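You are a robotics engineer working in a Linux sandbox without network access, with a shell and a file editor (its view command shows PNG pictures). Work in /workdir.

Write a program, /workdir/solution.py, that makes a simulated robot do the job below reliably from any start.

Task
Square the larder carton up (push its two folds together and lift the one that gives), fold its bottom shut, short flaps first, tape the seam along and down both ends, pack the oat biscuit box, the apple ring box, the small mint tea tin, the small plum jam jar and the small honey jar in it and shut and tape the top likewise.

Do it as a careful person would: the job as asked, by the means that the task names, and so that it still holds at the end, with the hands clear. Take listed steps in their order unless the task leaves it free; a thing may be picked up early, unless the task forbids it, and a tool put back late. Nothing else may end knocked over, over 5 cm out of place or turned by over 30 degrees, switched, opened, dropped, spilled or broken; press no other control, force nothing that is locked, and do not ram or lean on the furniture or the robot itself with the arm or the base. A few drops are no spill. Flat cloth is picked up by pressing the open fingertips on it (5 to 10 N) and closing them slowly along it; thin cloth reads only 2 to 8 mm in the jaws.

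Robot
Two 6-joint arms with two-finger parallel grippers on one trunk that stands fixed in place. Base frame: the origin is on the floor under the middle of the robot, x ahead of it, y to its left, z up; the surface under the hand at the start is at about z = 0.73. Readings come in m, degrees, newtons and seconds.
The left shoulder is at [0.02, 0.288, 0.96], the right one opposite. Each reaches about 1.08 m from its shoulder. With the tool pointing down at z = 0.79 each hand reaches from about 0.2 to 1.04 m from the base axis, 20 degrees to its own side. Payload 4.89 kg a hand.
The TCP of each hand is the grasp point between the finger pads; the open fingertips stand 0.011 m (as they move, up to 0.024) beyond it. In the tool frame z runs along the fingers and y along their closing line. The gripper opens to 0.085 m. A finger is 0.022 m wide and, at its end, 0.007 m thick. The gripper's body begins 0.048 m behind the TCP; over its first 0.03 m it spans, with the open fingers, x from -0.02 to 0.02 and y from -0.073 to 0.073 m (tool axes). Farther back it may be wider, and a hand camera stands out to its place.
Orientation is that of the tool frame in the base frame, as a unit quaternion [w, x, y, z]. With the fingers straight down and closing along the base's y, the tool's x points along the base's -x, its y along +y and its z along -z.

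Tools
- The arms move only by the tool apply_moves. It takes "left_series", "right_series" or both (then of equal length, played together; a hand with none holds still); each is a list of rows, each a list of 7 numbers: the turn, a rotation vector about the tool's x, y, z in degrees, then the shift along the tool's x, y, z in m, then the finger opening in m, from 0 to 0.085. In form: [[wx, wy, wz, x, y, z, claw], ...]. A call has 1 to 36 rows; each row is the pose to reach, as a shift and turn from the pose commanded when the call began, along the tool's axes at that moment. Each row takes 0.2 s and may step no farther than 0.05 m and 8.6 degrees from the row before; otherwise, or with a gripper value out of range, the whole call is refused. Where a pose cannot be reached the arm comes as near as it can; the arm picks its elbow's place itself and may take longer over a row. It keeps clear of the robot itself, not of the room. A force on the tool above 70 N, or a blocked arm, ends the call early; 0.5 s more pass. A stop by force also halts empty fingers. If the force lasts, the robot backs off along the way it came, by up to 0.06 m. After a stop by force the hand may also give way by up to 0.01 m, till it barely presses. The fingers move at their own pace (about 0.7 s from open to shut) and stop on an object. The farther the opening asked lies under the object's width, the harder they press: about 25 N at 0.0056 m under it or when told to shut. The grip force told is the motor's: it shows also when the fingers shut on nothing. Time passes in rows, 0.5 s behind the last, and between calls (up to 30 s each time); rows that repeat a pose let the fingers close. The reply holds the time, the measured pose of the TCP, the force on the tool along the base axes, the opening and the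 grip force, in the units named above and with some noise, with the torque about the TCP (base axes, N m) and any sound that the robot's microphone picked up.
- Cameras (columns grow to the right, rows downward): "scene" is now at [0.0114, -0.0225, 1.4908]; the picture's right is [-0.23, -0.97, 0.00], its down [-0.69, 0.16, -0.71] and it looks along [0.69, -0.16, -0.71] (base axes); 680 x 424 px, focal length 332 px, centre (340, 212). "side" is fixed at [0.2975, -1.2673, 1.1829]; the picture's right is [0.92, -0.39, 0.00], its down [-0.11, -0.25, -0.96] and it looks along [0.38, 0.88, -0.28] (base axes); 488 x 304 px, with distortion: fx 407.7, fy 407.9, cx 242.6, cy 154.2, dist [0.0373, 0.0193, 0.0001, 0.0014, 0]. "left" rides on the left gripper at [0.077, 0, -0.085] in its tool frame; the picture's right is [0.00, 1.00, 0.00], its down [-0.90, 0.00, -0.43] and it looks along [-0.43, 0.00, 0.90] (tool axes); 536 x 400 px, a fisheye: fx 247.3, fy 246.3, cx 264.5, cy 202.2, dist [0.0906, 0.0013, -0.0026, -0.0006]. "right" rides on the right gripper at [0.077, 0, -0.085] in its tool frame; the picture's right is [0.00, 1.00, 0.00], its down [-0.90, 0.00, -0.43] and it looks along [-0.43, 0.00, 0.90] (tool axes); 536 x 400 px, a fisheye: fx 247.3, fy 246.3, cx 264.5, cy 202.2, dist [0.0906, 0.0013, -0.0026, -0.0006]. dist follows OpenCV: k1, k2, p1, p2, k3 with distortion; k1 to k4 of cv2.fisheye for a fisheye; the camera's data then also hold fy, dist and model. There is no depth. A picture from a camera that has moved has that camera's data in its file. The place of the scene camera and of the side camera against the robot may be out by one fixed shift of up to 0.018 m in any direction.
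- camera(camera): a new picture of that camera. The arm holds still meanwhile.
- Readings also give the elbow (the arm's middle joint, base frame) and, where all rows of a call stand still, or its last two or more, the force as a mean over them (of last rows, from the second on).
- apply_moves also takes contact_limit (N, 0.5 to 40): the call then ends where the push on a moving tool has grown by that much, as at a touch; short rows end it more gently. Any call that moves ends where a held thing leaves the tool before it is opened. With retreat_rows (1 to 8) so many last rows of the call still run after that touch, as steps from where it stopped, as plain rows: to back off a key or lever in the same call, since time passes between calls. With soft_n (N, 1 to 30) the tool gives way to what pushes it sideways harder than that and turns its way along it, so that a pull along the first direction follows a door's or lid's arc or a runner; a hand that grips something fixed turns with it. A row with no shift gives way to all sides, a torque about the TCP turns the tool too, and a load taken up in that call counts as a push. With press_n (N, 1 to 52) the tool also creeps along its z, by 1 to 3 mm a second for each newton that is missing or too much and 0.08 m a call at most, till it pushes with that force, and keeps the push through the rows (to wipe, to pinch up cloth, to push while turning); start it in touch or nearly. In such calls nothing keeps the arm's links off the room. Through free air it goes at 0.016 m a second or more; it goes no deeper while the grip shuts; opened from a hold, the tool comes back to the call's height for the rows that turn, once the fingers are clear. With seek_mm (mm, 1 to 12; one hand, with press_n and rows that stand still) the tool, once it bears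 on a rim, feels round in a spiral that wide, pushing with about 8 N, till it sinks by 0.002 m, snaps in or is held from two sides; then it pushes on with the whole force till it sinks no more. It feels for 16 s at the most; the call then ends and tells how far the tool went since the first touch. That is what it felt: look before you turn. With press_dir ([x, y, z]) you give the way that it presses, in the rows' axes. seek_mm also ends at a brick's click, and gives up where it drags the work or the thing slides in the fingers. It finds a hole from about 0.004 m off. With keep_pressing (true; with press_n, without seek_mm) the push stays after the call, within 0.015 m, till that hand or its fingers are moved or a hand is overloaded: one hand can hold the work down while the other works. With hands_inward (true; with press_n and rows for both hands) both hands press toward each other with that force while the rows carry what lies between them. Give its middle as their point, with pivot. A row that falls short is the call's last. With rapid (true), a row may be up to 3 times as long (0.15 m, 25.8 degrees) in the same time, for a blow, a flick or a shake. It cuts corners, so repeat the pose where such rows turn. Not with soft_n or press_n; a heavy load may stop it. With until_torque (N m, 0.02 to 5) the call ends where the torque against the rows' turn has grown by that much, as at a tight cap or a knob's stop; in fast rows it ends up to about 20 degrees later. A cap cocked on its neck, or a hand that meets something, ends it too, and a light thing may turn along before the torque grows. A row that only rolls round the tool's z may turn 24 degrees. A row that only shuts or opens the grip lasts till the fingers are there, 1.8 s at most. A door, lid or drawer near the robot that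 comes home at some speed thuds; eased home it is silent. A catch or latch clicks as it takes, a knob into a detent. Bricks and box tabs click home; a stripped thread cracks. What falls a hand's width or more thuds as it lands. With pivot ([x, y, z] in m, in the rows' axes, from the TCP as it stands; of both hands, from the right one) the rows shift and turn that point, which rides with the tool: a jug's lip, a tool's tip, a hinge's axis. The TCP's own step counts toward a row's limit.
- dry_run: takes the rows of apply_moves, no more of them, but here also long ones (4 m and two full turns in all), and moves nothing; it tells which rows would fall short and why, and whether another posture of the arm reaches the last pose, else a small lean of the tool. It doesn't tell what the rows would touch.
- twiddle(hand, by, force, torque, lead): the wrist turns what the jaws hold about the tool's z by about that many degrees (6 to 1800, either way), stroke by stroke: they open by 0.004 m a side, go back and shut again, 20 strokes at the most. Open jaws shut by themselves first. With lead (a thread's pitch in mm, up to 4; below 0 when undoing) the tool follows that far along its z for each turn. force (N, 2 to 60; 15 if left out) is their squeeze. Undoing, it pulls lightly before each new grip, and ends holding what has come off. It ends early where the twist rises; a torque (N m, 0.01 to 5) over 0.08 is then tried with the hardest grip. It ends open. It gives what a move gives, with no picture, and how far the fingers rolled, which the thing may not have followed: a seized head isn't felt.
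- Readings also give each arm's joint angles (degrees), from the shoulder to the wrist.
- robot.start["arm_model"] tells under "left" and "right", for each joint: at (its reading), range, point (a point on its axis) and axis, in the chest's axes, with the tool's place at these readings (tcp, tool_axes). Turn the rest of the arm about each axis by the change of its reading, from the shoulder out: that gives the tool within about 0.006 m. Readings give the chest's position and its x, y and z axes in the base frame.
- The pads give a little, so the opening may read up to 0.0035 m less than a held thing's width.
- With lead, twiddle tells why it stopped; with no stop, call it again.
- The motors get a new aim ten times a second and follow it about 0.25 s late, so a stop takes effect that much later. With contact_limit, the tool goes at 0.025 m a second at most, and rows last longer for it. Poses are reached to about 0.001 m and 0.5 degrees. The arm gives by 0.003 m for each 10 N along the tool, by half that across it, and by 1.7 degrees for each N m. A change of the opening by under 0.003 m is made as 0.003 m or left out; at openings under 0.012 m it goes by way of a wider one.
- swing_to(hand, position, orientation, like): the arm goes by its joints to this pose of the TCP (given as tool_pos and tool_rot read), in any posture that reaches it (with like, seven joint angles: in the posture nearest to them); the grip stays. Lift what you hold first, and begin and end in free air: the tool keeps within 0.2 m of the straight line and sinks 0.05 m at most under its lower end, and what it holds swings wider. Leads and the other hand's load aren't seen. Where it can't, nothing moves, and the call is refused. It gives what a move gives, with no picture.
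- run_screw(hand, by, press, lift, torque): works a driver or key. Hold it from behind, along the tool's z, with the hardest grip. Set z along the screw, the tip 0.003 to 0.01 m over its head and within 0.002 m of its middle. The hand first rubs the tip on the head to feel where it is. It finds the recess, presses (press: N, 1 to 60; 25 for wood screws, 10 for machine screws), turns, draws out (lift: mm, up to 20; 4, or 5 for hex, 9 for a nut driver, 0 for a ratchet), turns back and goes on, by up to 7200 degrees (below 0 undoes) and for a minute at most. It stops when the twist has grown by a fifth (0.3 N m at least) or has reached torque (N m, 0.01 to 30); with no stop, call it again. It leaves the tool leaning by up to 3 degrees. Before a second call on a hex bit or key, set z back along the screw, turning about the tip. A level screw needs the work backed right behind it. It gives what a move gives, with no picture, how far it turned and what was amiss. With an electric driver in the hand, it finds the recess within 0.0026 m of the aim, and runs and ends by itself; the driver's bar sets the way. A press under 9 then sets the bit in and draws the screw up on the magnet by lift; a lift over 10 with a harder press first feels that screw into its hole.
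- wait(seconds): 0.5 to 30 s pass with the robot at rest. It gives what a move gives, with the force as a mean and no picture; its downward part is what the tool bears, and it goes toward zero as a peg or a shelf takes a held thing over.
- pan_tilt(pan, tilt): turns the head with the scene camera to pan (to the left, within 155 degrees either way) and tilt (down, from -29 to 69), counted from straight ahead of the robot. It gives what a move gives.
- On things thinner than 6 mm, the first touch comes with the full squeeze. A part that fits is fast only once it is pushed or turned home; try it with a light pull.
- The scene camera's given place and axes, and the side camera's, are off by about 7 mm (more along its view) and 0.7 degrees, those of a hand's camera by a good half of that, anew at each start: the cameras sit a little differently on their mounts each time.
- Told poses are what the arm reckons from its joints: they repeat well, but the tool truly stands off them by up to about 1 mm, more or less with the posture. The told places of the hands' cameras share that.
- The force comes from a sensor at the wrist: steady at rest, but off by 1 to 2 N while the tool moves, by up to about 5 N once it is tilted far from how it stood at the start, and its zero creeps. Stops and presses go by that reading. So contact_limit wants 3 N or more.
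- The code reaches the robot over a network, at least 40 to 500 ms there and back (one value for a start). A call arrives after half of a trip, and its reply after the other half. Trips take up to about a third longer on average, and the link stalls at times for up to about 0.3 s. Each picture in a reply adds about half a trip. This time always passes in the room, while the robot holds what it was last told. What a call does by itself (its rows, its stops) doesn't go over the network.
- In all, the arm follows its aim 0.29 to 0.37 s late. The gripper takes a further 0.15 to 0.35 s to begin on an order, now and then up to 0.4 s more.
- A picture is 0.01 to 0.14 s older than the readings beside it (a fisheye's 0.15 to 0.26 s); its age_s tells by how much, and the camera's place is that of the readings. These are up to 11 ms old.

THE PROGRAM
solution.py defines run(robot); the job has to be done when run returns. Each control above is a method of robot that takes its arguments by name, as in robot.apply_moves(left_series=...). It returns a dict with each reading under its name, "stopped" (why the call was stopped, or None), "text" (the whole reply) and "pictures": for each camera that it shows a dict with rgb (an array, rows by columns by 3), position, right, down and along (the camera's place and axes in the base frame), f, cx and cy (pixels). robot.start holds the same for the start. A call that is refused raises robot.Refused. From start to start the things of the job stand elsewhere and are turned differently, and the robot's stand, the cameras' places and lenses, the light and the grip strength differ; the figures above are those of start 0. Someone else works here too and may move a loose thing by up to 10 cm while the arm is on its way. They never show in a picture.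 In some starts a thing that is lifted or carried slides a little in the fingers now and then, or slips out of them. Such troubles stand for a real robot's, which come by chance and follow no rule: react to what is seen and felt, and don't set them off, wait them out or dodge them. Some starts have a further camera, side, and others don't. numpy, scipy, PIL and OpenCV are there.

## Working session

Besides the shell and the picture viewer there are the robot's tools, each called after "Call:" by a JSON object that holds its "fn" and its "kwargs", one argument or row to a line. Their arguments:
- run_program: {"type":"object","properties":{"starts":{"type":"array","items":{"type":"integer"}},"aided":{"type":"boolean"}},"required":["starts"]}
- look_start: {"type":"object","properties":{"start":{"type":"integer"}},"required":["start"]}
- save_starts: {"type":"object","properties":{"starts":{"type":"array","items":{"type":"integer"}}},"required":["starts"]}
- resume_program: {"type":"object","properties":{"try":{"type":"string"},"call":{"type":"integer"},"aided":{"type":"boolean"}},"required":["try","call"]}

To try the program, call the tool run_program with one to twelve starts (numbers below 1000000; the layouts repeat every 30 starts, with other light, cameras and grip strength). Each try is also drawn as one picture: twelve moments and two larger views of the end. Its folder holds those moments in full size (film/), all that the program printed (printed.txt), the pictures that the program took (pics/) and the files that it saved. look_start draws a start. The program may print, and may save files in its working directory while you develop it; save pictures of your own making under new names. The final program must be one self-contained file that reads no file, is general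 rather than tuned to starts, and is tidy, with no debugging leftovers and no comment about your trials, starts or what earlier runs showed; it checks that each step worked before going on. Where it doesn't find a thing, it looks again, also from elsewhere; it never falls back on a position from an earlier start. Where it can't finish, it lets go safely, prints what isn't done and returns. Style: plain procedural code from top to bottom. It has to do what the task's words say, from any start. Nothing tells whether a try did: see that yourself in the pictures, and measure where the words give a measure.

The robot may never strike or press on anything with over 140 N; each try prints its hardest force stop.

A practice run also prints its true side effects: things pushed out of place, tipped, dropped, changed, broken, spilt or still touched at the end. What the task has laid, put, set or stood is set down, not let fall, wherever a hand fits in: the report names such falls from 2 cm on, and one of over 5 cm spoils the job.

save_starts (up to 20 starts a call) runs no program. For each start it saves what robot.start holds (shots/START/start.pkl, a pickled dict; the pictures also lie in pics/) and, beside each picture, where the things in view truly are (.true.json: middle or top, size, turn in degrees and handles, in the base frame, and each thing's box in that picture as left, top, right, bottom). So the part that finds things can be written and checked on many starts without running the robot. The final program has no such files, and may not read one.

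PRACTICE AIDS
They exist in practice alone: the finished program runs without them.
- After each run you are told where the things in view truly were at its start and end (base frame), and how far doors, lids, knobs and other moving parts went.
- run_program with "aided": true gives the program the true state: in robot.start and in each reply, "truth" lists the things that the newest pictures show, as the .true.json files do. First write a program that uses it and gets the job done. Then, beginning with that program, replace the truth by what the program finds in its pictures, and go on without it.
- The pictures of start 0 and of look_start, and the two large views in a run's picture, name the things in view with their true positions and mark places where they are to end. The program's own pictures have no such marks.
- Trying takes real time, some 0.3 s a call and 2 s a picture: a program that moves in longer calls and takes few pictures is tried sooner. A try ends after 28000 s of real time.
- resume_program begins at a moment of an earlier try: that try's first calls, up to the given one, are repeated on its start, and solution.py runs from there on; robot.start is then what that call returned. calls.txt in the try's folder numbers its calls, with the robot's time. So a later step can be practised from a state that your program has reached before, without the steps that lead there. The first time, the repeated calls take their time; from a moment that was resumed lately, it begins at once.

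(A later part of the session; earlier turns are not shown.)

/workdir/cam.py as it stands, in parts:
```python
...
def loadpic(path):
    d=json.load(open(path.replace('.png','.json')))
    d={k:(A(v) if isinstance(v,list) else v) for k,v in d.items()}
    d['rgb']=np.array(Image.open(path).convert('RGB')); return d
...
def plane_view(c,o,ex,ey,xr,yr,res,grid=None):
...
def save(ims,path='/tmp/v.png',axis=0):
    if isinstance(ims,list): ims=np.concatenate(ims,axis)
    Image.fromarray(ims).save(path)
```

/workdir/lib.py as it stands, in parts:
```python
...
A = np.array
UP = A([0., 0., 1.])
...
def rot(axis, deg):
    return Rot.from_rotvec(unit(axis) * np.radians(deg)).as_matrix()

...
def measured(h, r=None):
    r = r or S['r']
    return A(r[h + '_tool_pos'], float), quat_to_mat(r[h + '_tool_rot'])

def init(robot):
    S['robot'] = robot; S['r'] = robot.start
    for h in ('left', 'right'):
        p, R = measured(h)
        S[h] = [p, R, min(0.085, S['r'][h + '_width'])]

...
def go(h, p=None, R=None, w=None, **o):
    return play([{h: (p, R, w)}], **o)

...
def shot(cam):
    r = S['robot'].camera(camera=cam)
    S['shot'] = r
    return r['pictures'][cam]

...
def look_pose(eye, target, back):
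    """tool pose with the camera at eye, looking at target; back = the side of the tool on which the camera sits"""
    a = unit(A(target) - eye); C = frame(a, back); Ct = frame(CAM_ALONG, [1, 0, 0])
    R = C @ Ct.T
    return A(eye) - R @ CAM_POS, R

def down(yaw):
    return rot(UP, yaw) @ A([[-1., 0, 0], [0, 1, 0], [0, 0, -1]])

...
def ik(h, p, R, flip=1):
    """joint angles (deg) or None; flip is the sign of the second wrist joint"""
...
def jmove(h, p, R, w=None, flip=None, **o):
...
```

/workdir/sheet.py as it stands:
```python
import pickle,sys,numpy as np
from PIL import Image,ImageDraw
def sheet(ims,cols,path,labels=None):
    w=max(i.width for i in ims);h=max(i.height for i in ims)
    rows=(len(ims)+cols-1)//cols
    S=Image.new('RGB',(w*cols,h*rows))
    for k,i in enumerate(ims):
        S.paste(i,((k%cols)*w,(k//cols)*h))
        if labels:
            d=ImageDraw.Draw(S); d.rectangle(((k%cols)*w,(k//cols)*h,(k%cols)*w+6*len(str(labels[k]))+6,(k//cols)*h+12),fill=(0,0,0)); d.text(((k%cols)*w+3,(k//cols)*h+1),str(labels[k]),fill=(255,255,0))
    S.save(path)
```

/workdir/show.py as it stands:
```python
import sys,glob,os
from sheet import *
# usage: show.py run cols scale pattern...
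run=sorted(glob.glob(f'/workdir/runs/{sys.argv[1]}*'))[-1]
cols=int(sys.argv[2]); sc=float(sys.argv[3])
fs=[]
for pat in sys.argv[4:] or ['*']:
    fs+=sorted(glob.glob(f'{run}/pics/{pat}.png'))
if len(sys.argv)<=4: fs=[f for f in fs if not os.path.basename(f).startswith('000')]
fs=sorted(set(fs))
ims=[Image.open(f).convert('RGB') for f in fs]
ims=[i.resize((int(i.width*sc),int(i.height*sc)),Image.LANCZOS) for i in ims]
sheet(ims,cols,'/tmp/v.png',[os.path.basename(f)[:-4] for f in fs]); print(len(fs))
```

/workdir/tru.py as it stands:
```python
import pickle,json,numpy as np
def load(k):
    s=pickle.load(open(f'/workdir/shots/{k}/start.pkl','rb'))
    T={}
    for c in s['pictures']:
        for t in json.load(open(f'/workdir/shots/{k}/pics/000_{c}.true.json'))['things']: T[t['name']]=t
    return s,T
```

Call:
{"fn": "run_program", "kwargs": {
  "starts": [7,26,19,28,9,3],
  "aided": true
}}

```text
start 7: the program ran to its end; ended at 62 s after 21 calls; force stops 0; side effects: none; picture: runs/029_start7/film.png
truly, at the start (base frame, m): larder carton middle [0.863, -0.306, 0.732], turned -95.0 degrees; oat biscuit box middle [0.87, 0.003, 0.761], turned 1.0 degrees; larder carton inside top [0.818, -0.302, 0.808], turned -95.0 degrees; apple ring box middle [0.847, 0.093, 0.765], turned 1.0 degrees; small mint tea tin middle [0.766, 0.002, 0.774], turned 1.0 degrees; small plum jam jar middle [0.781, -0.087, 0.771], turned 1.0 degrees; small honey jar middle [0.877, -0.086, 0.771], turned 1.0 degrees; larder carton back bottom flap middle [0.76, -0.447, 0.741], turned to 0.0 degrees (shut 90.0, open 0.0); larder carton right bottom flap middle [0.761, -0.482, 0.734], turned to -0.0 degrees (shut 90.0, open 0.0); larder goods board middle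 [0.828, 0.003, 0.735], turned 1.0 degrees; larder carton back wall middle [0.849, -0.455, 0.741], turned to 178.0 degrees (shut 90.0, open 0.0); larder carton front bottom flap middle [0.774, -0.297, 0.732], turned to 0.0 degrees (shut 90.0, open 0.0); larder carton left bottom flap middle [0.782, -0.263, 0.738], turned to 0.0 degrees (shut 90.0, open 0.0); larder carton left wall middle [0.866, -0.271, 0.738], turned to 2.0 degrees (shut 90.0, open 0.0); larder carton back top flap middle [0.937, -0.463, 0.741], turned to 0.0 degrees (shut 90.0, open 0.0)
truly, at the end (base frame, m): larder carton middle [0.863, -0.306, 0.732], turned -95.0 degrees; oat biscuit box middle [0.87, 0.003, 0.761], turned 1.0 degrees; larder carton inside top [0.818, -0.302, 0.808], turned -95.0 degrees; apple ring box middle [0.847, 0.093, 0.765], turned 1.0 degrees; small mint tea tin middle [0.766, 0.002, 0.774], turned 1.0 degrees; small plum jam jar middle [0.781, -0.087, 0.771], turned 1.0 degrees; small honey jar middle [0.877, -0.086, 0.771], turned 1.0 degrees
truly, parts that move: larder carton back bottom flap turns from 90 (shut) to 0 (open) degrees: 0 at the start, 0 to 0 on the way, 0 at the end; larder carton right bottom flap turns from 90 (shut) to 0 (open) degrees: -0 at the start, -0 to -0 on the way, -0 at the end; larder carton back wall turns from 90 (shut) to 0 (open) degrees: 178 at the start, 178 to 178 on the way, 178 at the end; larder carton front bottom flap turns from 90 (shut) to 0 (open) degrees: 0 at the start, 0 to 0 on the way, 0 at the end; larder carton left bottom flap turns from 90 (shut) to 0 (open) degrees: 0 at the start, 0 to 0 on the way, 0 at the end; larder carton left wall turns from 90 (shut) to 0 (open) degrees: 2 at the start, 2 to 2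 on the way, 2 at the end; larder carton back top flap turns from 90 (shut) to 0 (open) degrees: 0 at the start, 0 to 0 on the way, 0 at the end; larder carton front top flap turns from 90 (shut) to 0 (open) degrees: 0 at the start, 0 to 0 on the way, 0 at the end

start 26: the program ran to its end; ended at 70 s after 21 calls; force stops 0; side effects: none; picture: runs/029_start26/film.png
truly, at the start (base frame, m): larder carton middle [0.858, -0.316, 0.732], turned -89.0 degrees; oat biscuit box middle [0.916, 0.046, 0.761], turned -178.0 degrees; larder carton inside top [0.813, -0.317, 0.808], turned -89.0 degrees; apple ring box middle [0.941, -0.043, 0.765], turned -178.0 degrees; small mint tea tin middle [1.019, 0.05, 0.774], turned -178.0 degrees; small plum jam jar middle [1.002, 0.139, 0.771], turned -178.0 degrees; small honey jar middle [0.906, 0.135, 0.771], turned -178.0 degrees; larder carton back bottom flap middle [0.77, -0.467, 0.741], turned to 0.0 degrees (shut 90.0, open 0.0); larder carton right bottom flap middle [0.775, -0.502, 0.734], turned to -0.0 degrees (shut 90.0, open 0.0); larder carton front bottom flap middle [0.769, -0.317, 0.732], turned to 0.0 degrees (shut 90.0, open 0.0); larder carton back wall middle [0.859, -0.466, 0.741], turned to 178.0 degrees (shut 90.0, open 0.0); larder carton right wall middle [0.86, -0.501, 0.734], turned to 2.0 degrees (shut 90.0, open 0.0); larder carton left bottom flap middle [0.772, -0.282, 0.738], turned to 0.0 degrees (shut 90.0, open 0.0); larder carton left wall middle [0.857, -0.281, 0.738], turned to 2.0 degrees (shut 90.0, open 0.0); larder carton back top flap middle [0.948, -0.465, 0.741], turned to 0.0 degrees (shut 90.0, open 0.0); larder carton right top flap middle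 [0.945, -0.5, 0.734], turned to -0.0 degrees (shut 90.0, open 0.0)
truly, at the end (base frame, m): oat biscuit box middle [0.916, 0.046, 0.761], turned -178.0 degrees; larder carton inside top [0.813, -0.317, 0.808], turned -89.0 degrees; apple ring box middle [0.941, -0.043, 0.765], turned -178.0 degrees; small mint tea tin middle [1.019, 0.05, 0.774], turned -178.0 degrees; small plum jam jar middle [1.002, 0.139, 0.771], turned -178.0 degrees; small honey jar middle [0.906, 0.135, 0.771], turned -178.0 degrees
truly, parts that move: larder carton back bottom flap turns from 90 (shut) to 0 (open) degrees: 0 at the start, 0 to 0 on the way, 0 at the end; larder carton right bottom flap turns from 90 (shut) to 0 (open) degrees: -0 at the start, -0 to -0 on the way, -0 at the end; larder carton front bottom flap turns from 90 (shut) to 0 (open) degrees: 0 at the start, 0 to 0 on the way, 0 at the end; larder carton back wall turns from 90 (shut) to 0 (open) degrees: 178 at the start, 178 to 178 on the way, 178 at the end; larder carton right wall turns from 90 (shut) to 0 (open) degrees: 2 at the start, 2 to 2 on the way, 2 at the end; larder carton left bottom flap turns from 90 (shut) to 0 (open) degrees: 0 at the start, 0 to 0 on the way, 0 at the end; larder carton left wall turns from 90 (shut) to 0 (open) degrees: 2 at the start, 2 to 2 on the way, 2 at the end; larder carton back top flap turns from 90 (shut) to 0 (open) degrees: 0 at the start, 0 to 0 on the way, 0 at the end

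start 19: the program ran to its end; ended at 66 s after 21 calls; force stops 0; side effects: none; picture: runs/029_start19/film.png
truly, at the start (base frame, m): larder carton middle [0.715, -0.219, 0.732], turned -65.0 degrees; oat biscuit box middle [0.898, 0.099, 0.761], turned -9.0 degrees; larder carton inside top [0.674, -0.238, 0.808], turned -65.0 degrees; apple ring box middle [0.89, 0.192, 0.765], turned -9.0 degrees; small mint tea tin middle [0.795, 0.115, 0.774], turned -9.0 degrees; small plum jam jar middle [0.796, 0.024, 0.771], turned -9.0 degrees; small honey jar middle [0.891, 0.01, 0.771], turned -9.0 degrees; larder carton back bottom flap middle [0.697, -0.392, 0.741], turned to 0.0 degrees (shut 90.0, open 0.0); larder carton right bottom flap middle [0.716, -0.423, 0.734], turned to -0.0 degrees (shut 90.0, open 0.0); larder carton back wall middle [0.778, -0.355, 0.741], turned to 178.0 degrees (shut 90.0, open 0.0); larder carton right wall middle [0.793, -0.387, 0.734], turned to 2.0 degrees (shut 90.0, open 0.0); larder carton front bottom flap middle [0.634, -0.256, 0.732], turned to 0.0 degrees (shut 90.0, open 0.0); larder carton left bottom flap middle [0.623, -0.223, 0.738], turned to 0.0 degrees (shut 90.0, open 0.0); blue tape gun middle [0.757, -0.596, 0.759], turned 1.0 degrees; larder carton back top flap middle [0.859, -0.318, 0.741], turned to 0.0 degrees (shut 90.0, open 0.0); larder carton right top flap middle [0.87, -0.351, 0.734], turned to -0.0 degrees (shut 90.0, open 0.0)
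truly, at the end (base frame, m): oat biscuit box middle [0.898, 0.099, 0.761], turned -9.0 degrees; larder carton inside top [0.674, -0.238, 0.808], turned -65.0 degrees; apple ring box middle [0.89, 0.192, 0.765], turned -9.0 degrees; small mint tea tin middle [0.795, 0.115, 0.774], turned -9.0 degrees; small plum jam jar middle [0.796, 0.024, 0.771], turned -9.0 degrees; small honey jar middle [0.891, 0.01, 0.771], turned -9.0 degrees
truly, parts that move: larder carton back bottom flap turns from 90 (shut) to 0 (open) degrees: 0 at the start, 0 to 0 on the way, 0 at the end; larder carton right bottom flap turns from 90 (shut) to 0 (open) degrees: -0 at the start, -0 to -0 on the way, -0 at the end; larder carton back wall turns from 90 (shut) to 0 (open) degrees: 178 at the start, 178 to 178 on the way, 178 at the end; larder carton right wall turns from 90 (shut) to 0 (open) degrees: 2 at the start, 2 to 2 on the way, 2 at the end; larder carton front bottom flap turns from 90 (shut) to 0 (open) degrees: 0 at the start, 0 to 0 on the way, 0 at the end; larder carton left bottom flap turns from 90 (shut) to 0 (open) degrees: 0 at the start, 0 to 0 on the way, 0 at the end; larder carton back top flap turns from 90 (shut) to 0 (open) degrees: 0 at the start, 0 to 0 on the way, 0 at the end; larder carton right top flap turns from 90 (shut) to 0 (open) degrees: -0 at the start, -0 to -0 on the way, -0 at the end

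start 28: the program ran to its end; ended at 59 s after 21 calls; force stops 0; side effects: none; picture: runs/029_start28/film.png
truly, at the start (base frame, m): larder carton middle [0.706, -0.169, 0.732], turned -30.0 degrees; oat biscuit box middle [0.575, 0.062, 0.761], turned -53.0 degrees; larder carton inside top [0.684, -0.207, 0.808], turned -30.0 degrees; apple ring box middle [0.634, 0.133, 0.765], turned -53.0 degrees; small mint tea tin middle [0.513, 0.145, 0.774], turned -53.0 degrees; small plum jam jar middle [0.449, 0.08, 0.771], turned -53.0 degrees; small honey jar middle [0.507, 0.003, 0.771], turned -53.0 degrees; larder carton left bottom flap middle [0.633, -0.225, 0.738], turned to 0.0 degrees (shut 90.0, open 0.0); larder carton front bottom flap middle [0.662, -0.246, 0.732], turned to 0.0 degrees (shut 90.0, open 0.0); larder carton back bottom flap middle [0.792, -0.32, 0.741], turned to 0.0 degrees (shut 90.0, open 0.0); larder carton left wall middle [0.675, -0.151, 0.738], turned to 2.0 degrees (shut 90.0, open 0.0); larder goods board middle [0.55, 0.095, 0.735], turned -53.0 degrees; larder carton back wall middle [0.836, -0.243, 0.741], turned to 178.0 degrees (shut 90.0, open 0.0); larder carton right bottom flap middle [0.824, -0.334, 0.734], turned to -0.0 degrees (shut 90.0, open 0.0); larder carton left top flap middle [0.717, -0.077, 0.738], turned to 0.0 degrees (shut 90.0, open 0.0); larder carton front top flap middle [0.75, -0.092, 0.732], turned to 0.0 degrees (shut 90.0, open 0.0)
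truly, at the end (base frame, m): oat biscuit box middle [0.575, 0.062, 0.761], turned -53.0 degrees; larder carton inside top [0.684, -0.207, 0.808], turned -30.0 degrees; apple ring box middle [0.634, 0.133, 0.765], turned -53.0 degrees; small mint tea tin middle [0.513, 0.145, 0.774], turned -53.0 degrees; small plum jam jar middle [0.449, 0.08, 0.771], turned -53.0 degrees; small honey jar middle [0.507, 0.003, 0.771], turned -53.0 degrees
truly, parts that move: larder carton left bottom flap turns from 90 (shut) to 0 (open) degrees: 0 at the start, 0 to 0 on the way, 0 at the end; larder carton front bottom flap turns from 90 (shut) to 0 (open) degrees: 0 at the start, 0 to 0 on the way, 0 at the end; larder carton back bottom flap turns from 90 (shut) to 0 (open) degrees: 0 at the start, 0 to 0 on the way, 0 at the end; larder carton left wall turns from 90 (shut) to 0 (open) degrees: 2 at the start, 2 to 2 on the way, 2 at the end; larder carton back wall turns from 90 (shut) to 0 (open) degrees: 178 at the start, 178 to 178 on the way, 178 at the end; larder carton right bottom flap turns from 90 (shut) to 0 (open) degrees: -0 at the start, -0 to -0 on the way, -0 at the end; larder carton left top flap turns from 90 (shut) to 0 (open) degrees: 0 at the start, 0 to 0 on the way, 0 at the end; larder carton front top flap turns from 90 (shut) to 0 (open) degrees: 0 at the start, 0 to 0 on the way, 0 at the end

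start 9: the program ran to its end; ended at 69 s after 21 calls; force stops 0; side effects: none; picture: runs/029_start9/film.png
truly, at the start (base frame, m): larder carton middle [0.749, -0.113, 0.732], turned -57.0 degrees; oat biscuit box middle [0.817, 0.235, 0.761], turned 94.0 degrees; larder carton inside top [0.711, -0.137, 0.808], turned -57.0 degrees; apple ring box middle [0.728, 0.207, 0.765], turned 94.0 degrees; small mint tea tin middle [0.824, 0.131, 0.774], turned 94.0 degrees; small plum jam jar middle [0.912, 0.152, 0.771], turned 94.0 degrees; small honey jar middle [0.906, 0.247, 0.771], turned 94.0 degrees; larder carton back bottom flap middle [0.755, -0.287, 0.741], turned to 0.0 degrees (shut 90.0, open 0.0); larder carton front bottom flap middle [0.674, -0.161, 0.732], turned to 0.0 degrees (shut 90.0, open 0.0); larder carton right bottom flap middle [0.777, -0.315, 0.734], turned to -0.0 degrees (shut 90.0, open 0.0); larder carton left bottom flap middle [0.658, -0.129, 0.738], turned to 0.0 degrees (shut 90.0, open 0.0); larder carton back wall middle [0.829, -0.239, 0.741], turned to 178.0 degrees (shut 90.0, open 0.0); larder carton right wall middle [0.848, -0.269, 0.734], turned to 2.0 degrees (shut 90.0, open 0.0); larder carton left wall middle [0.73, -0.083, 0.738], turned to 2.0 degrees (shut 90.0, open 0.0); larder carton back top flap middle [0.904, -0.191, 0.741], turned to 0.0 degrees (shut 90.0, open 0.0); larder goods board middle [0.819, 0.193, 0.735], turned 94.0 degrees
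truly, at the end (base frame, m): oat biscuit box middle [0.817, 0.235, 0.761], turned 94.0 degrees; larder carton inside top [0.711, -0.137, 0.808], turned -57.0 degrees; apple ring box middle [0.728, 0.207, 0.765], turned 94.0 degrees; small mint tea tin middle [0.824, 0.131, 0.774], turned 94.0 degrees; small plum jam jar middle [0.912, 0.152, 0.771], turned 94.0 degrees; small honey jar middle [0.906, 0.247, 0.771], turned 94.0 degrees
truly, parts that move: larder carton back bottom flap turns from 90 (shut) to 0 (open) degrees: 0 at the start, 0 to 0 on the way, 0 at the end; larder carton front bottom flap turns from 90 (shut) to 0 (open) degrees: 0 at the start, 0 to 0 on the way, 0 at the end; larder carton right bottom flap turns from 90 (shut) to 0 (open) degrees: -0 at the start, -0 to -0 on the way, -0 at the end; larder carton left bottom flap turns from 90 (shut) to 0 (open) degrees: 0 at the start, 0 to 0 on the way, 0 at the end; larder carton back wall turns from 90 (shut) to 0 (open) degrees: 178 at the start, 178 to 178 on the way, 178 at the end; larder carton right wall turns from 90 (shut) to 0 (open) degrees: 2 at the start, 2 to 2 on the way, 2 at the end; larder carton left wall turns from 90 (shut) to 0 (open) degrees: 2 at the start, 2 to 2 on the way, 2 at the end; larder carton back top flap turns from 90 (shut) to 0 (open) degrees: 0 at the start, 0 to 0 on the way, 0 at the end

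start 3: the program ran to its end; ended at 63 s after 21 calls; force stops 0; side effects: none; picture: runs/029_start3/film.png
truly, at the start (base frame, m): larder carton middle [0.866, -0.16, 0.732], turned -99.0 degrees; oat biscuit box middle [0.899, 0.199, 0.761], turned 124.0 degrees; larder carton inside top [0.822, -0.153, 0.808], turned -99.0 degrees; apple ring box middle [0.836, 0.13, 0.765], turned 124.0 degrees; small mint tea tin middle [0.957, 0.112, 0.774], turned 124.0 degrees; small plum jam jar middle [1.024, 0.174, 0.771], turned 124.0 degrees; small honey jar middle [0.97, 0.254, 0.771], turned 124.0 degrees; larder carton back bottom flap middle [0.754, -0.294, 0.741], turned to 0.0 degrees (shut 90.0, open 0.0); larder carton right bottom flap middle [0.752, -0.329, 0.734], turned to -0.0 degrees (shut 90.0, open 0.0); larder carton front bottom flap middle [0.778, -0.146, 0.732], turned to 0.0 degrees (shut 90.0, open 0.0); larder carton left bottom flap middle [0.787, -0.112, 0.738], turned to 0.0 degrees (shut 90.0, open 0.0); larder goods board middle [0.922, 0.164, 0.735], turned 124.0 degrees
truly, at the end (base frame, m): oat biscuit box middle [0.899, 0.199, 0.761], turned 124.0 degrees; larder carton inside top [0.822, -0.153, 0.808], turned -99.0 degrees; apple ring box middle [0.836, 0.13, 0.765], turned 124.0 degrees; small mint tea tin middle [0.957, 0.112, 0.774], turned 124.0 degrees; small plum jam jar middle [1.024, 0.174, 0.771], turned 124.0 degrees; small honey jar middle [0.97, 0.254, 0.771], turned 124.0 degrees
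truly, parts that move: larder carton back bottom flap turns from 90 (shut) to 0 (open) degrees: 0 at the start, 0 to 0 on the way, 0 at the end; larder carton right bottom flap turns from 90 (shut) to 0 (open) degrees: -0 at the start, -0 to -0 on the way, -0 at the end; larder carton front bottom flap turns from 90 (shut) to 0 (open) degrees: 0 at the start, 0 to 0 on the way, 0 at the end; larder carton left bottom flap turns from 90 (shut) to 0 (open) degrees: 0 at the start, 0 to 0 on the way, 0 at the end; larder carton back wall turns from 90 (shut) to 0 (open) degrees: 178 at the start, 178 to 178 on the way, 178 at the end; larder carton left wall turns from 90 (shut) to 0 (open) degrees: 2 at the start, 2 to 2 on the way, 2 at the end; larder carton front top flap turns from 90 (shut) to 0 (open) degrees: 0 at the start, 0 to 0 on the way, 0 at the end; larder carton back top flap turns from 90 (shut) to 0 (open) degrees: 0 at the start, 0 to 0 on the way, 0 at the end
```

```bash
cd /workdir && ls runs/029_start7 runs/029_start7/pics && python show.py 029_start19 3 0.85
```

```text
runs/029_start7:
calls.txt
film
film.png
looks.pkl
pics
printed.txt
solution.py

runs/029_start7/pics:
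000_left.json
000_left.png
000_right.json
000_right.png
000_scene.json
000_scene.png
000_side.json
000_side.png
004_scene.json
004_scene.png
006_scene.json
006_scene.png
009_right.json
009_right.png
012_right.json
012_right.png
016_right.json
016_right.png
019_right.json
019_right.png
024_left.json
024_left.png
026_left.json
026_left.png
8
```

View /tmp/v.png

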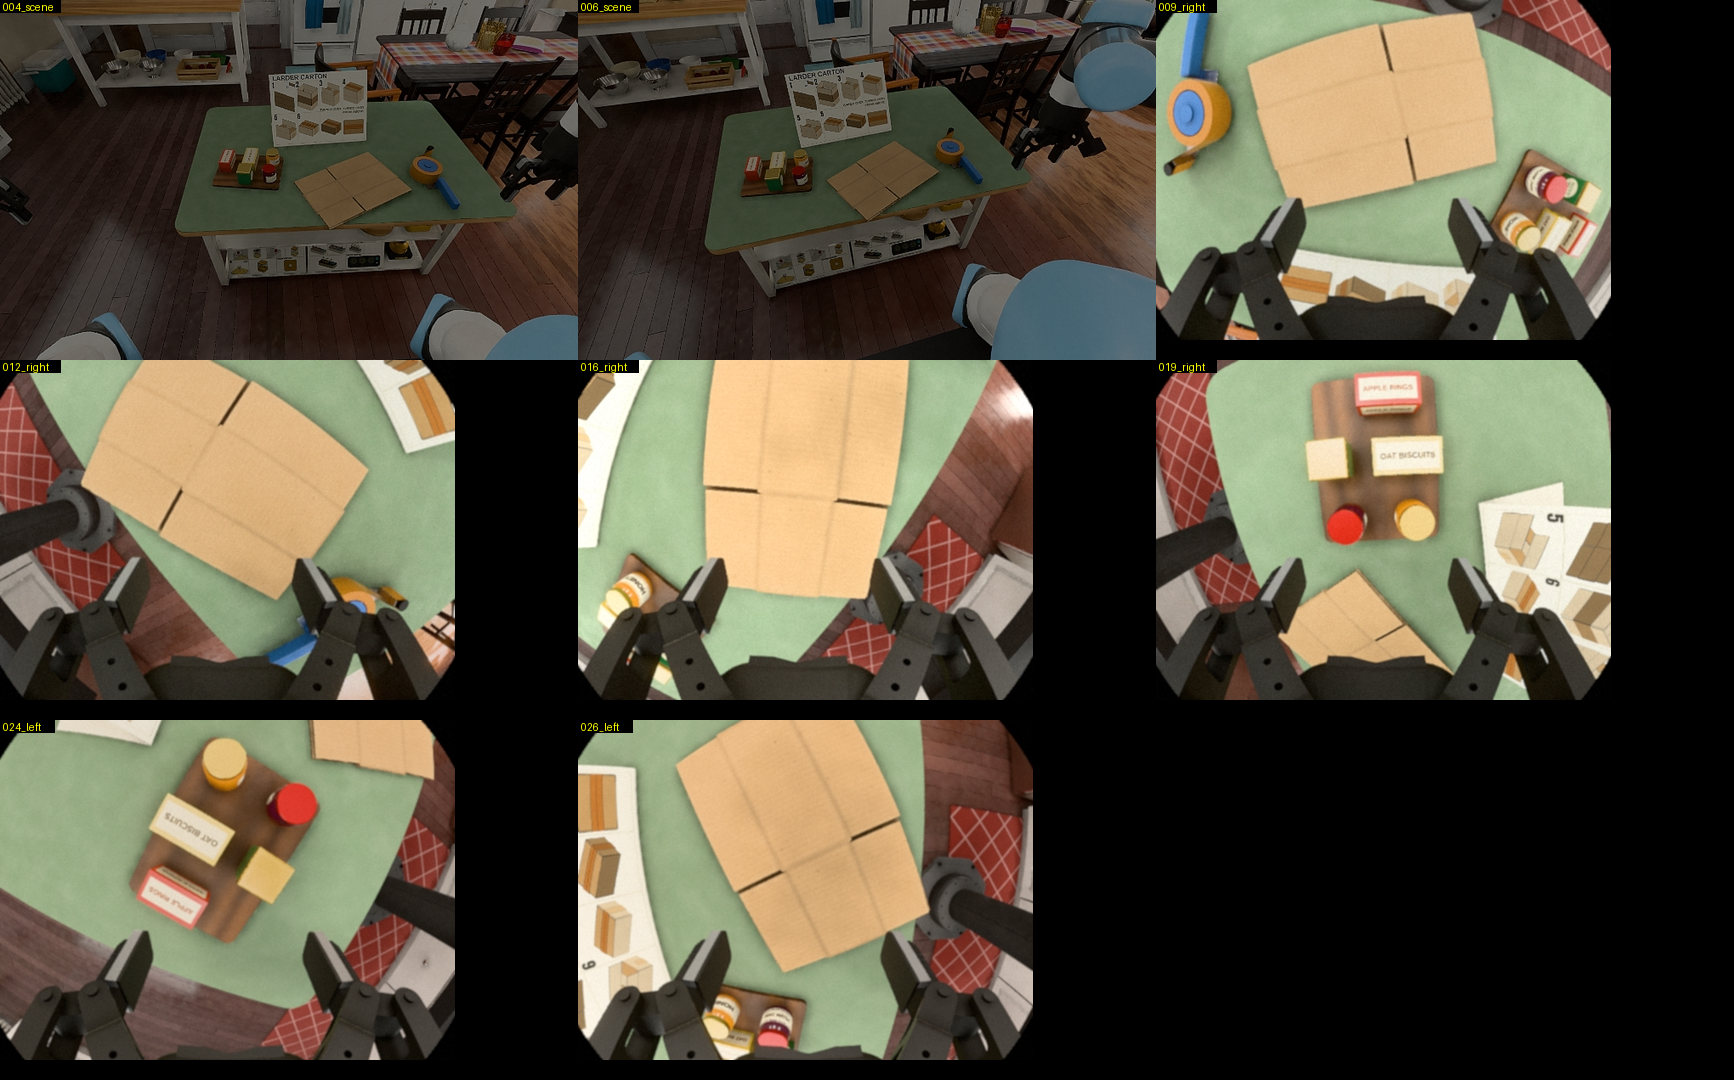

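```bash
cd /workdir && cp solution.py exp_looks.py && cat > solution.py <<'EOF'
import sys, os, pickle
sys.path.insert(0, '/workdir')
from lib import *

def run(robot):
    init(robot); log = []
    P = A([0.62, -0.16, 1.0])
    eye = A([0.62, 0.16, 1.10])
    p, R = look_pose(eye, P + [0, 0, 0.1], UP)
    print(ik('left', p, R))
    go('left', A([0.55, 0.3, 1.09]))
    jmove('left', p, R, 0.085)
    for yaw, w in ((0, 0.085), (0, 0.0), (90, 0.0), (90, 0.05), (90, 0.085), (-90, 0.085)):
        go('right', P, down(yaw), w, hold=5)
        c = shot('left'); log.append((yaw, w, c, measured('right')))
    pickle.dump(log, open('hand.pkl', 'wb'))
EOF
```

```text
(no output)
```

Call:
{"fn": "run_program", "kwargs": {
  "starts": [6]
}}

```text
start 6: the program ran to its end; ended at 31 s after 14 calls; force stops 0; side effects: none; picture: runs/030_start6/film.png
truly, at the start (base frame, m): larder carton middle [0.74, -0.135, 0.732], turned -90.0 degrees; oat biscuit box middle [0.851, 0.246, 0.761], turned 142.0 degrees; larder carton inside top [0.695, -0.135, 0.808], turned -90.0 degrees; apple ring box middle [0.813, 0.161, 0.765], turned 142.0 degrees; small mint tea tin middle [0.933, 0.182, 0.774], turned 142.0 degrees; small plum jam jar middle [0.977, 0.261, 0.771], turned 142.0 degrees; small honey jar middle [0.901, 0.32, 0.771], turned 142.0 degrees; larder carton back bottom flap middle [0.651, -0.285, 0.741], turned to 0.0 degrees (shut 90.0, open 0.0); larder carton right bottom flap middle [0.655, -0.32, 0.734], turned to -0.0 degrees (shut 90.0, open 0.0); larder carton front bottom flap middle [0.651, -0.135, 0.732], turned to 0.0 degrees (shut 90.0, open 0.0); larder carton left bottom flap middle [0.655, -0.1, 0.738], turned to 0.0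 degrees (shut 90.0, open 0.0); larder carton back wall middle [0.74, -0.285, 0.741], turned to 178.0 degrees (shut 90.0, open 0.0); larder carton left wall middle [0.74, -0.1, 0.738], turned to 2.0 degrees (shut 90.0, open 0.0); larder carton back top flap middle [0.829, -0.285, 0.741], turned to 0.0 degrees (shut 90.0, open 0.0); larder carton front top flap middle [0.829, -0.135, 0.732], turned to 0.0 degrees (shut 90.0, open 0.0); larder carton left top flap middle [0.825, -0.1, 0.738], turned to 0.0 degrees (shut 90.0, open 0.0)
truly, at the end (base frame, m): larder carton middle [0.74, -0.135, 0.732], turned -90.0 degrees; oat biscuit box middle [0.851, 0.246, 0.761], turned 142.0 degrees; larder carton inside top [0.695, -0.135, 0.808], turned -90.0 degrees; apple ring box middle [0.813, 0.161, 0.765], turned 142.0 degrees; small mint tea tin middle [0.933, 0.182, 0.774], turned 142.0 degrees; small plum jam jar middle [0.977, 0.261, 0.771], turned 142.0 degrees; small honey jar middle [0.901, 0.32, 0.771], turned 142.0 degrees; larder carton left bottom flap middle [0.655, -0.1, 0.738], turned to 0.0 degrees (shut 90.0, open 0.0); larder carton front bottom flap middle [0.651, -0.135, 0.732], turned to 0.0 degrees (shut 90.0, open 0.0); larder carton back bottom flap middle [0.651, -0.285, 0.741], turned to 0.0 degrees (shut 90.0, open 0.0); larder carton left wall middle [0.74, -0.1, 0.738], turned to 2.0 degrees (shut 90.0, open 0.0); larder carton back wall middle [0.74, -0.285, 0.741], turned to 178.0 degrees (shut 90.0, open 0.0); larder carton right bottom flap middle [0.655, -0.32, 0.734], turned to -0.0 degrees (shut 90.0, open 0.0); larder carton left top flap middle [0.825, -0.1, 0.738], turned to 0.0 degrees (shut 90.0, open 0.0); larder carton front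 top flap middle [0.829, -0.135, 0.732], turned to 0.0 degrees (shut 90.0, open 0.0); larder carton back top flap middle [0.829, -0.285, 0.741], turned to 0.0 degrees (shut 90.0, open 0.0)
truly, parts that move: larder carton back bottom flap turns from 90 (shut) to 0 (open) degrees: 0 at the start, 0 to 0 on the way, 0 at the end; larder carton right bottom flap turns from 90 (shut) to 0 (open) degrees: -0 at the start, -0 to -0 on the way, -0 at the end; larder carton front bottom flap turns from 90 (shut) to 0 (open) degrees: 0 at the start, 0 to 0 on the way, 0 at the end; larder carton left bottom flap turns from 90 (shut) to 0 (open) degrees: 0 at the start, 0 to 0 on the way, 0 at the end; larder carton back wall turns from 90 (shut) to 0 (open) degrees: 178 at the start, 178 to 178 on the way, 178 at the end; larder carton left wall turns from 90 (shut) to 0 (open) degrees: 2 at the start, 2 to 2 on the way, 2 at the end; larder carton back top flap turns from 90 (shut) to 0 (open) degrees: 0 at the start, 0 to 0 on the way, 0 at the end; larder carton front top flap turns from 90 (shut) to 0 (open) degrees: 0 at the start, 0 to 0 on the way, 0 at the end
[  1.7686413   56.31458274  71.29088148 -56.10290574  25.52060571
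 -94.10800808]
```

```bash
cd /workdir && cat > /tmp/h.py <<'EOF'
import sys; sys.path.insert(0,'/workdir')
import pickle, numpy as np, cv2
from cam import *
log=pickle.load(open('/workdir/runs/030_start6/hand.pkl','rb'))
ims=[]
for yaw,w,c,(p,R) in log:
    c={k:(np.array(v) if isinstance(v,list) else v) for k,v in c.items()}
    ex=R[:,0] if yaw==0 else R[:,1]
    im=plane_view(c,p,ex,np.array([0,0,1.]),(-0.12,0.13),(-0.04,0.3),0.0005,grid=0.01)
    ims.append(im)
save([np.concatenate(ims[:3],1),np.concatenate(ims[3:],1)])
EOF
python /tmp/h.py
```

```text
(no output)
```

View /tmp/v.png

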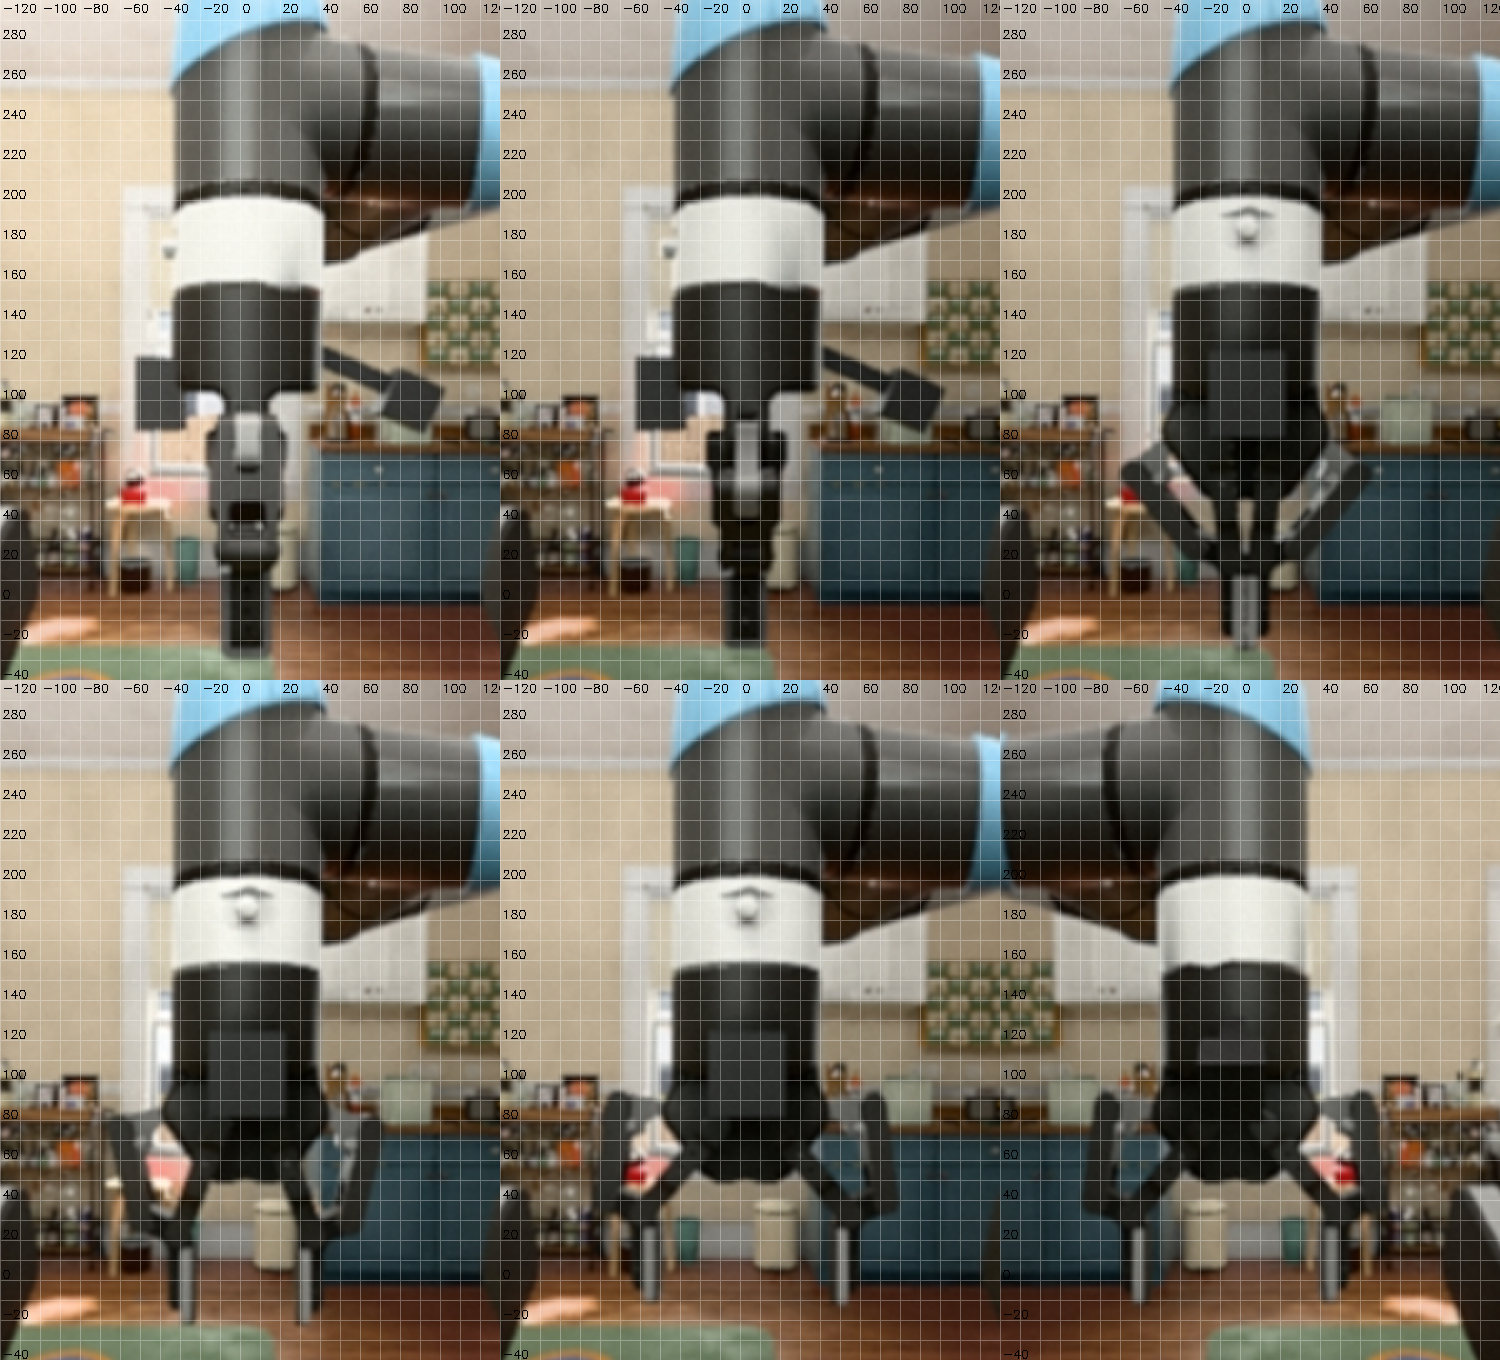

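```bash
cd /workdir
ls runs/026_start6/pics runs/027_start6/pics runs/023_start6/pics | tr '\n' ' '; python - <<'EOF'
import sys; sys.path.insert(0,'/workdir')
from tru import *
from lib import rot, UP
np.set_printoptions(precision=3,suppress=True,linewidth=150)
s,T=load(0); print(list(T))
for k in range(30):
    s,T=load(k); c=T['larder carton']; C=rot(UP,c['yaw']); O=np.array(c['centre'])
    out=[f"{k:2d} c={O[:2]} y={c['yaw']:.0f}"]
    for n in T:
        if 'leaflet' in n or 'gun' in n or 'board' in n: out.append(f"{n.split()[-1]} {(C.T@(np.array(T[n]['centre'])-O))[:2]} {(T[n]['yaw']-c['yaw']+180)%360-180:.0f}")
    print(*out)
EOF
```

```text
runs/023_start6/pics: 038_scene.json 038_scene.png 044_scene.json 044_scene.png 045_right.json 045_right.png 047_scene.json 047_scene.png 048_right.json 048_right.png 050_scene.json 050_scene.png 052_scene.json 052_scene.png 054_scene.json 054_scene.png 056_scene.json 056_scene.png 059_scene.json 059_scene.png 066_scene.json 066_scene.png 068_scene.json 068_scene.png 070_scene.json 070_scene.png 072_scene.json 072_scene.png 074_scene.json 074_scene.png 076_scene.json 076_scene.png 078_scene.json 078_scene.png 080_scene.json 080_scene.png 082_scene.json 082_scene.png 084_scene.json 084_scene.png  runs/026_start6/pics: 104_scene.json 104_scene.png 110_scene.json 110_scene.png 111_right.json 111_right.png 115_scene.json 115_scene.png 117_scene.json 117_scene.png 119_scene.json 119_scene.png 121_scene.json 121_scene.png 123_scene.json 123_scene.png 126_scene.json 126_scene.png 128_scene.json 128_scene.png 130_scene.json 130_scene.png 134_scene.json 134_scene.png 136_scene.json 136_scene.png 138_scene.json 138_scene.png 140_scene.json 140_scene.png 142_scene.json 142_scene.png  runs/027_start6/pics: 147_scene.json 147_scene.png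 151_scene.json 151_scene.png 153_scene.json 153_scene.png 154_left.json 154_left.png 163_right.json 163_right.png 167_right.json 167_right.png 168_side.json 168_side.png 170_side.json 170_side.png 171_right.json 171_right.png 173_scene.json 173_scene.png 174_side.json 174_side.png 175_right.json 175_right.png 178_scene.json 178_scene.png 180_scene.json 180_scene.png 181_side.json 181_side.png 182_right.json 182_right.png 183_left.json 183_left.png ['larder carton', 'oat biscuit box', 'larder carton inside', 'apple ring box', 'small mint tea tin', 'small plum jam jar', 'small honey jar', 'larder carton back bottom flap', 'larder carton back wall', 'larder carton right bottom flap', 'larder carton front bottom flap', 'larder carton left bottom flap', 'larder carton right wall', 'larder carton left wall', 'larder carton back top flap', 'larder carton right top flap']
 0 c=[ 0.722 -0.264] y=-80
 1 c=[ 0.833 -0.198] y=-103
 2 c=[ 0.769 -0.195] y=-85 board [-0.31   0.087] 114
 3 c=[ 0.866 -0.16 ] y=-99 board [-0.329  0.005] -137
 4 c=[ 0.662 -0.151] y=-100
 5 c=[ 0.79  -0.235] y=-90
 6 c=[ 0.74  -0.135] y=-90
 7 c=[ 0.863 -0.306] y=-95 board [-0.305 -0.062] 96
 8 c=[ 0.839 -0.177] y=-109
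 9 c=[ 0.749 -0.113] y=-57 board [-0.219  0.225] 151
10 c=[ 0.841 -0.201] y=-71
11 c=[ 0.787 -0.259] y=-96 gun [0.405 0.011] 90 board [-0.291 -0.007] -20
12 c=[ 0.74  -0.285] y=-90 board [-0.265  0.001] -15
13 c=[ 0.758 -0.179] y=-99 board [-0.31  -0.028] -69Traceback (most recent call last):
  File "<stdin>", line 7, in <module>
KeyError: 'larder carton'
```

```bash
cd /workdir && python - <<'EOF'
import glob
from sheet import *
fs=sorted(glob.glob('runs/023_start6/pics/*_scene.png'))
fs=[fs[1],fs[7],fs[-1]]+sorted(glob.glob('runs/026_start6/pics/*_scene.png'))[-1:]
ims=[Image.open(f).convert('RGB').crop((200,40,520,280)).resize((640,480),Image.LANCZOS) for f in fs]
g=sorted(glob.glob('runs/026_start6/pics/*_right.png'))[-1:]+sorted(glob.glob('runs/023_start6/pics/*_right.png'))[1:2]
ims+=[Image.open(f).convert('RGB').resize((640,480),Image.LANCZOS) for f in g]
sheet(ims,3,'/tmp/v.png',fs+g)
EOF
```

```text
(no output)
```

View /tmp/v.png

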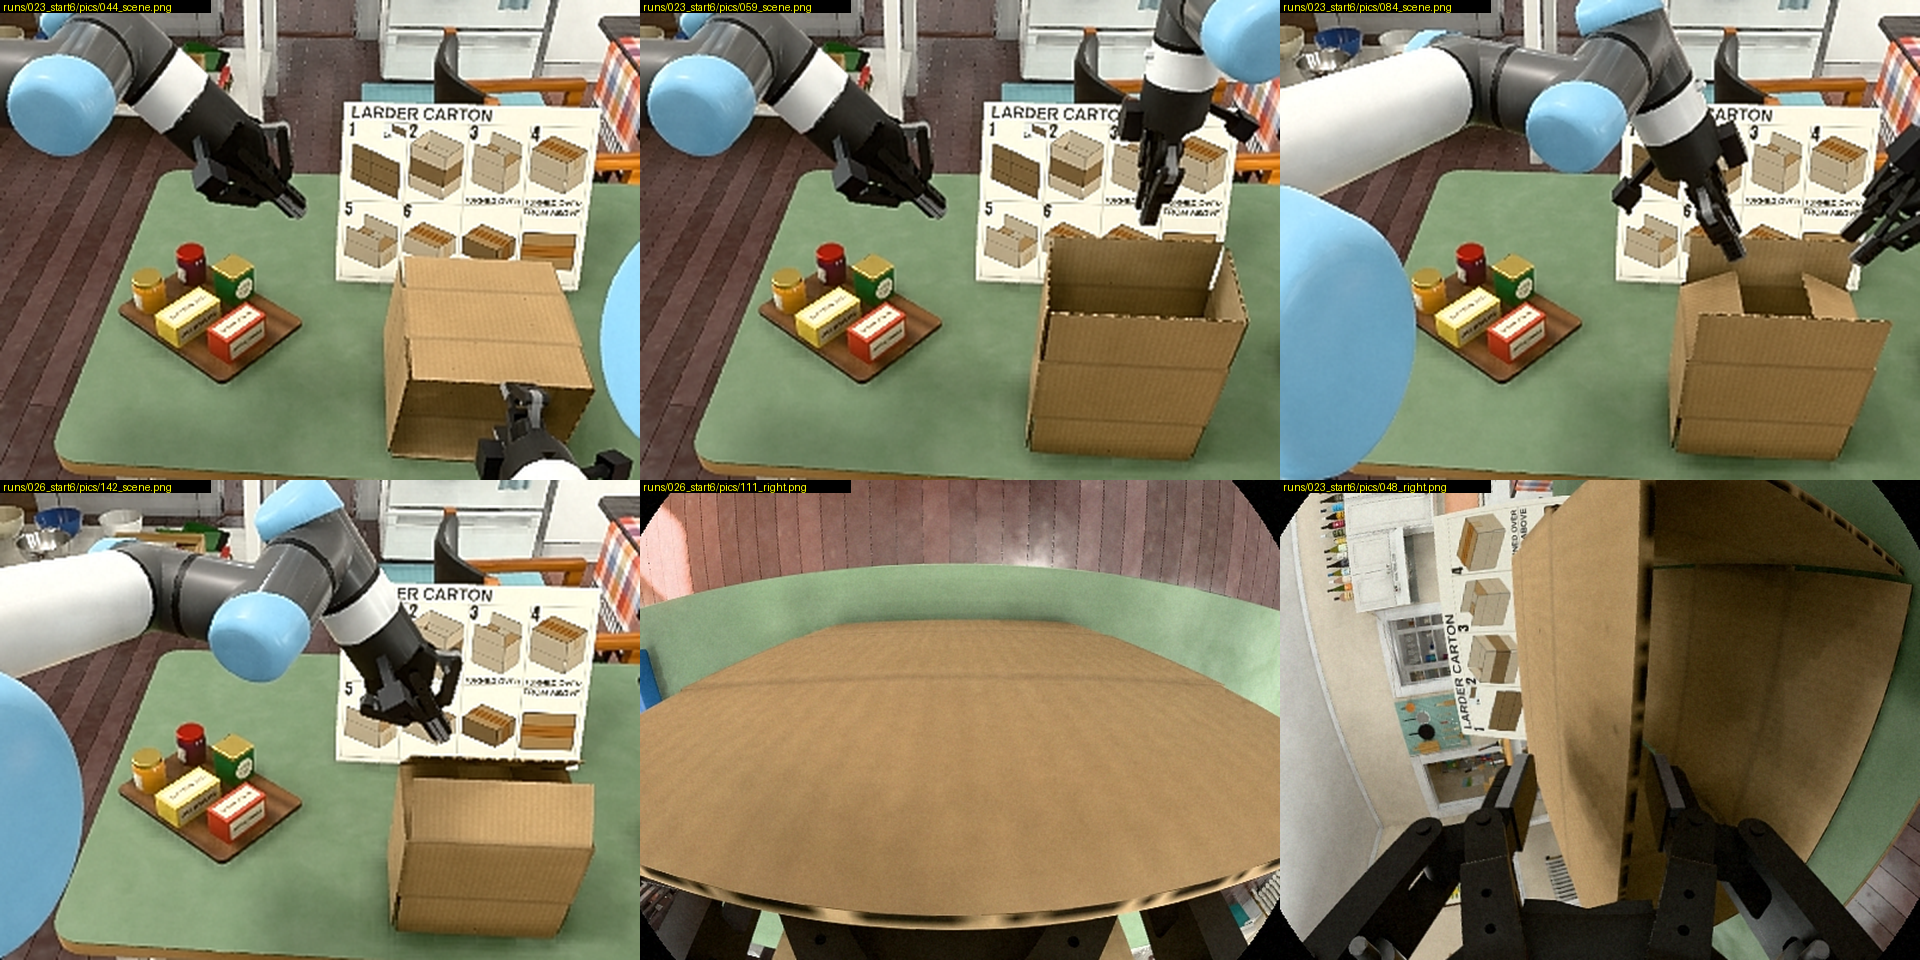

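```bash
cd /workdir && cat > /tmp/h.py <<'EOF'
import sys; sys.path.insert(0,'/workdir')
import pickle, numpy as np, cv2
from cam import *
from tru import load
ims=[]
for k in range(30):
    c=loadpic(f'/workdir/shots/{k}/pics/000_scene.png')
    im=plane_view(c,[0,0,0.73],[0,-1,0],[1,0,0],(-0.55,0.95),(0.38,1.32),0.004)
    im=np.clip(im*(120/np.median(im[60:140,120:260])),0,255).astype(np.uint8).copy()
    px=lambda x,y:(int((-y+0.55)/0.004),int((1.32-x)/0.004))
    cv2.circle(im,px(0.06,0.42),int(0.92/0.004),(255,0,0),1); cv2.circle(im,px(0.06,-0.42),int(0.92/0.004),(0,0,255),1)
    cv2.putText(im,str(k),(4,18),0,0.6,(255,255,0),2); ims.append(im)
save([np.concatenate(ims[i:i+5],1) for i in range(0,30,5)])
EOF
python /tmp/h.py
```

```text
(no output)
```

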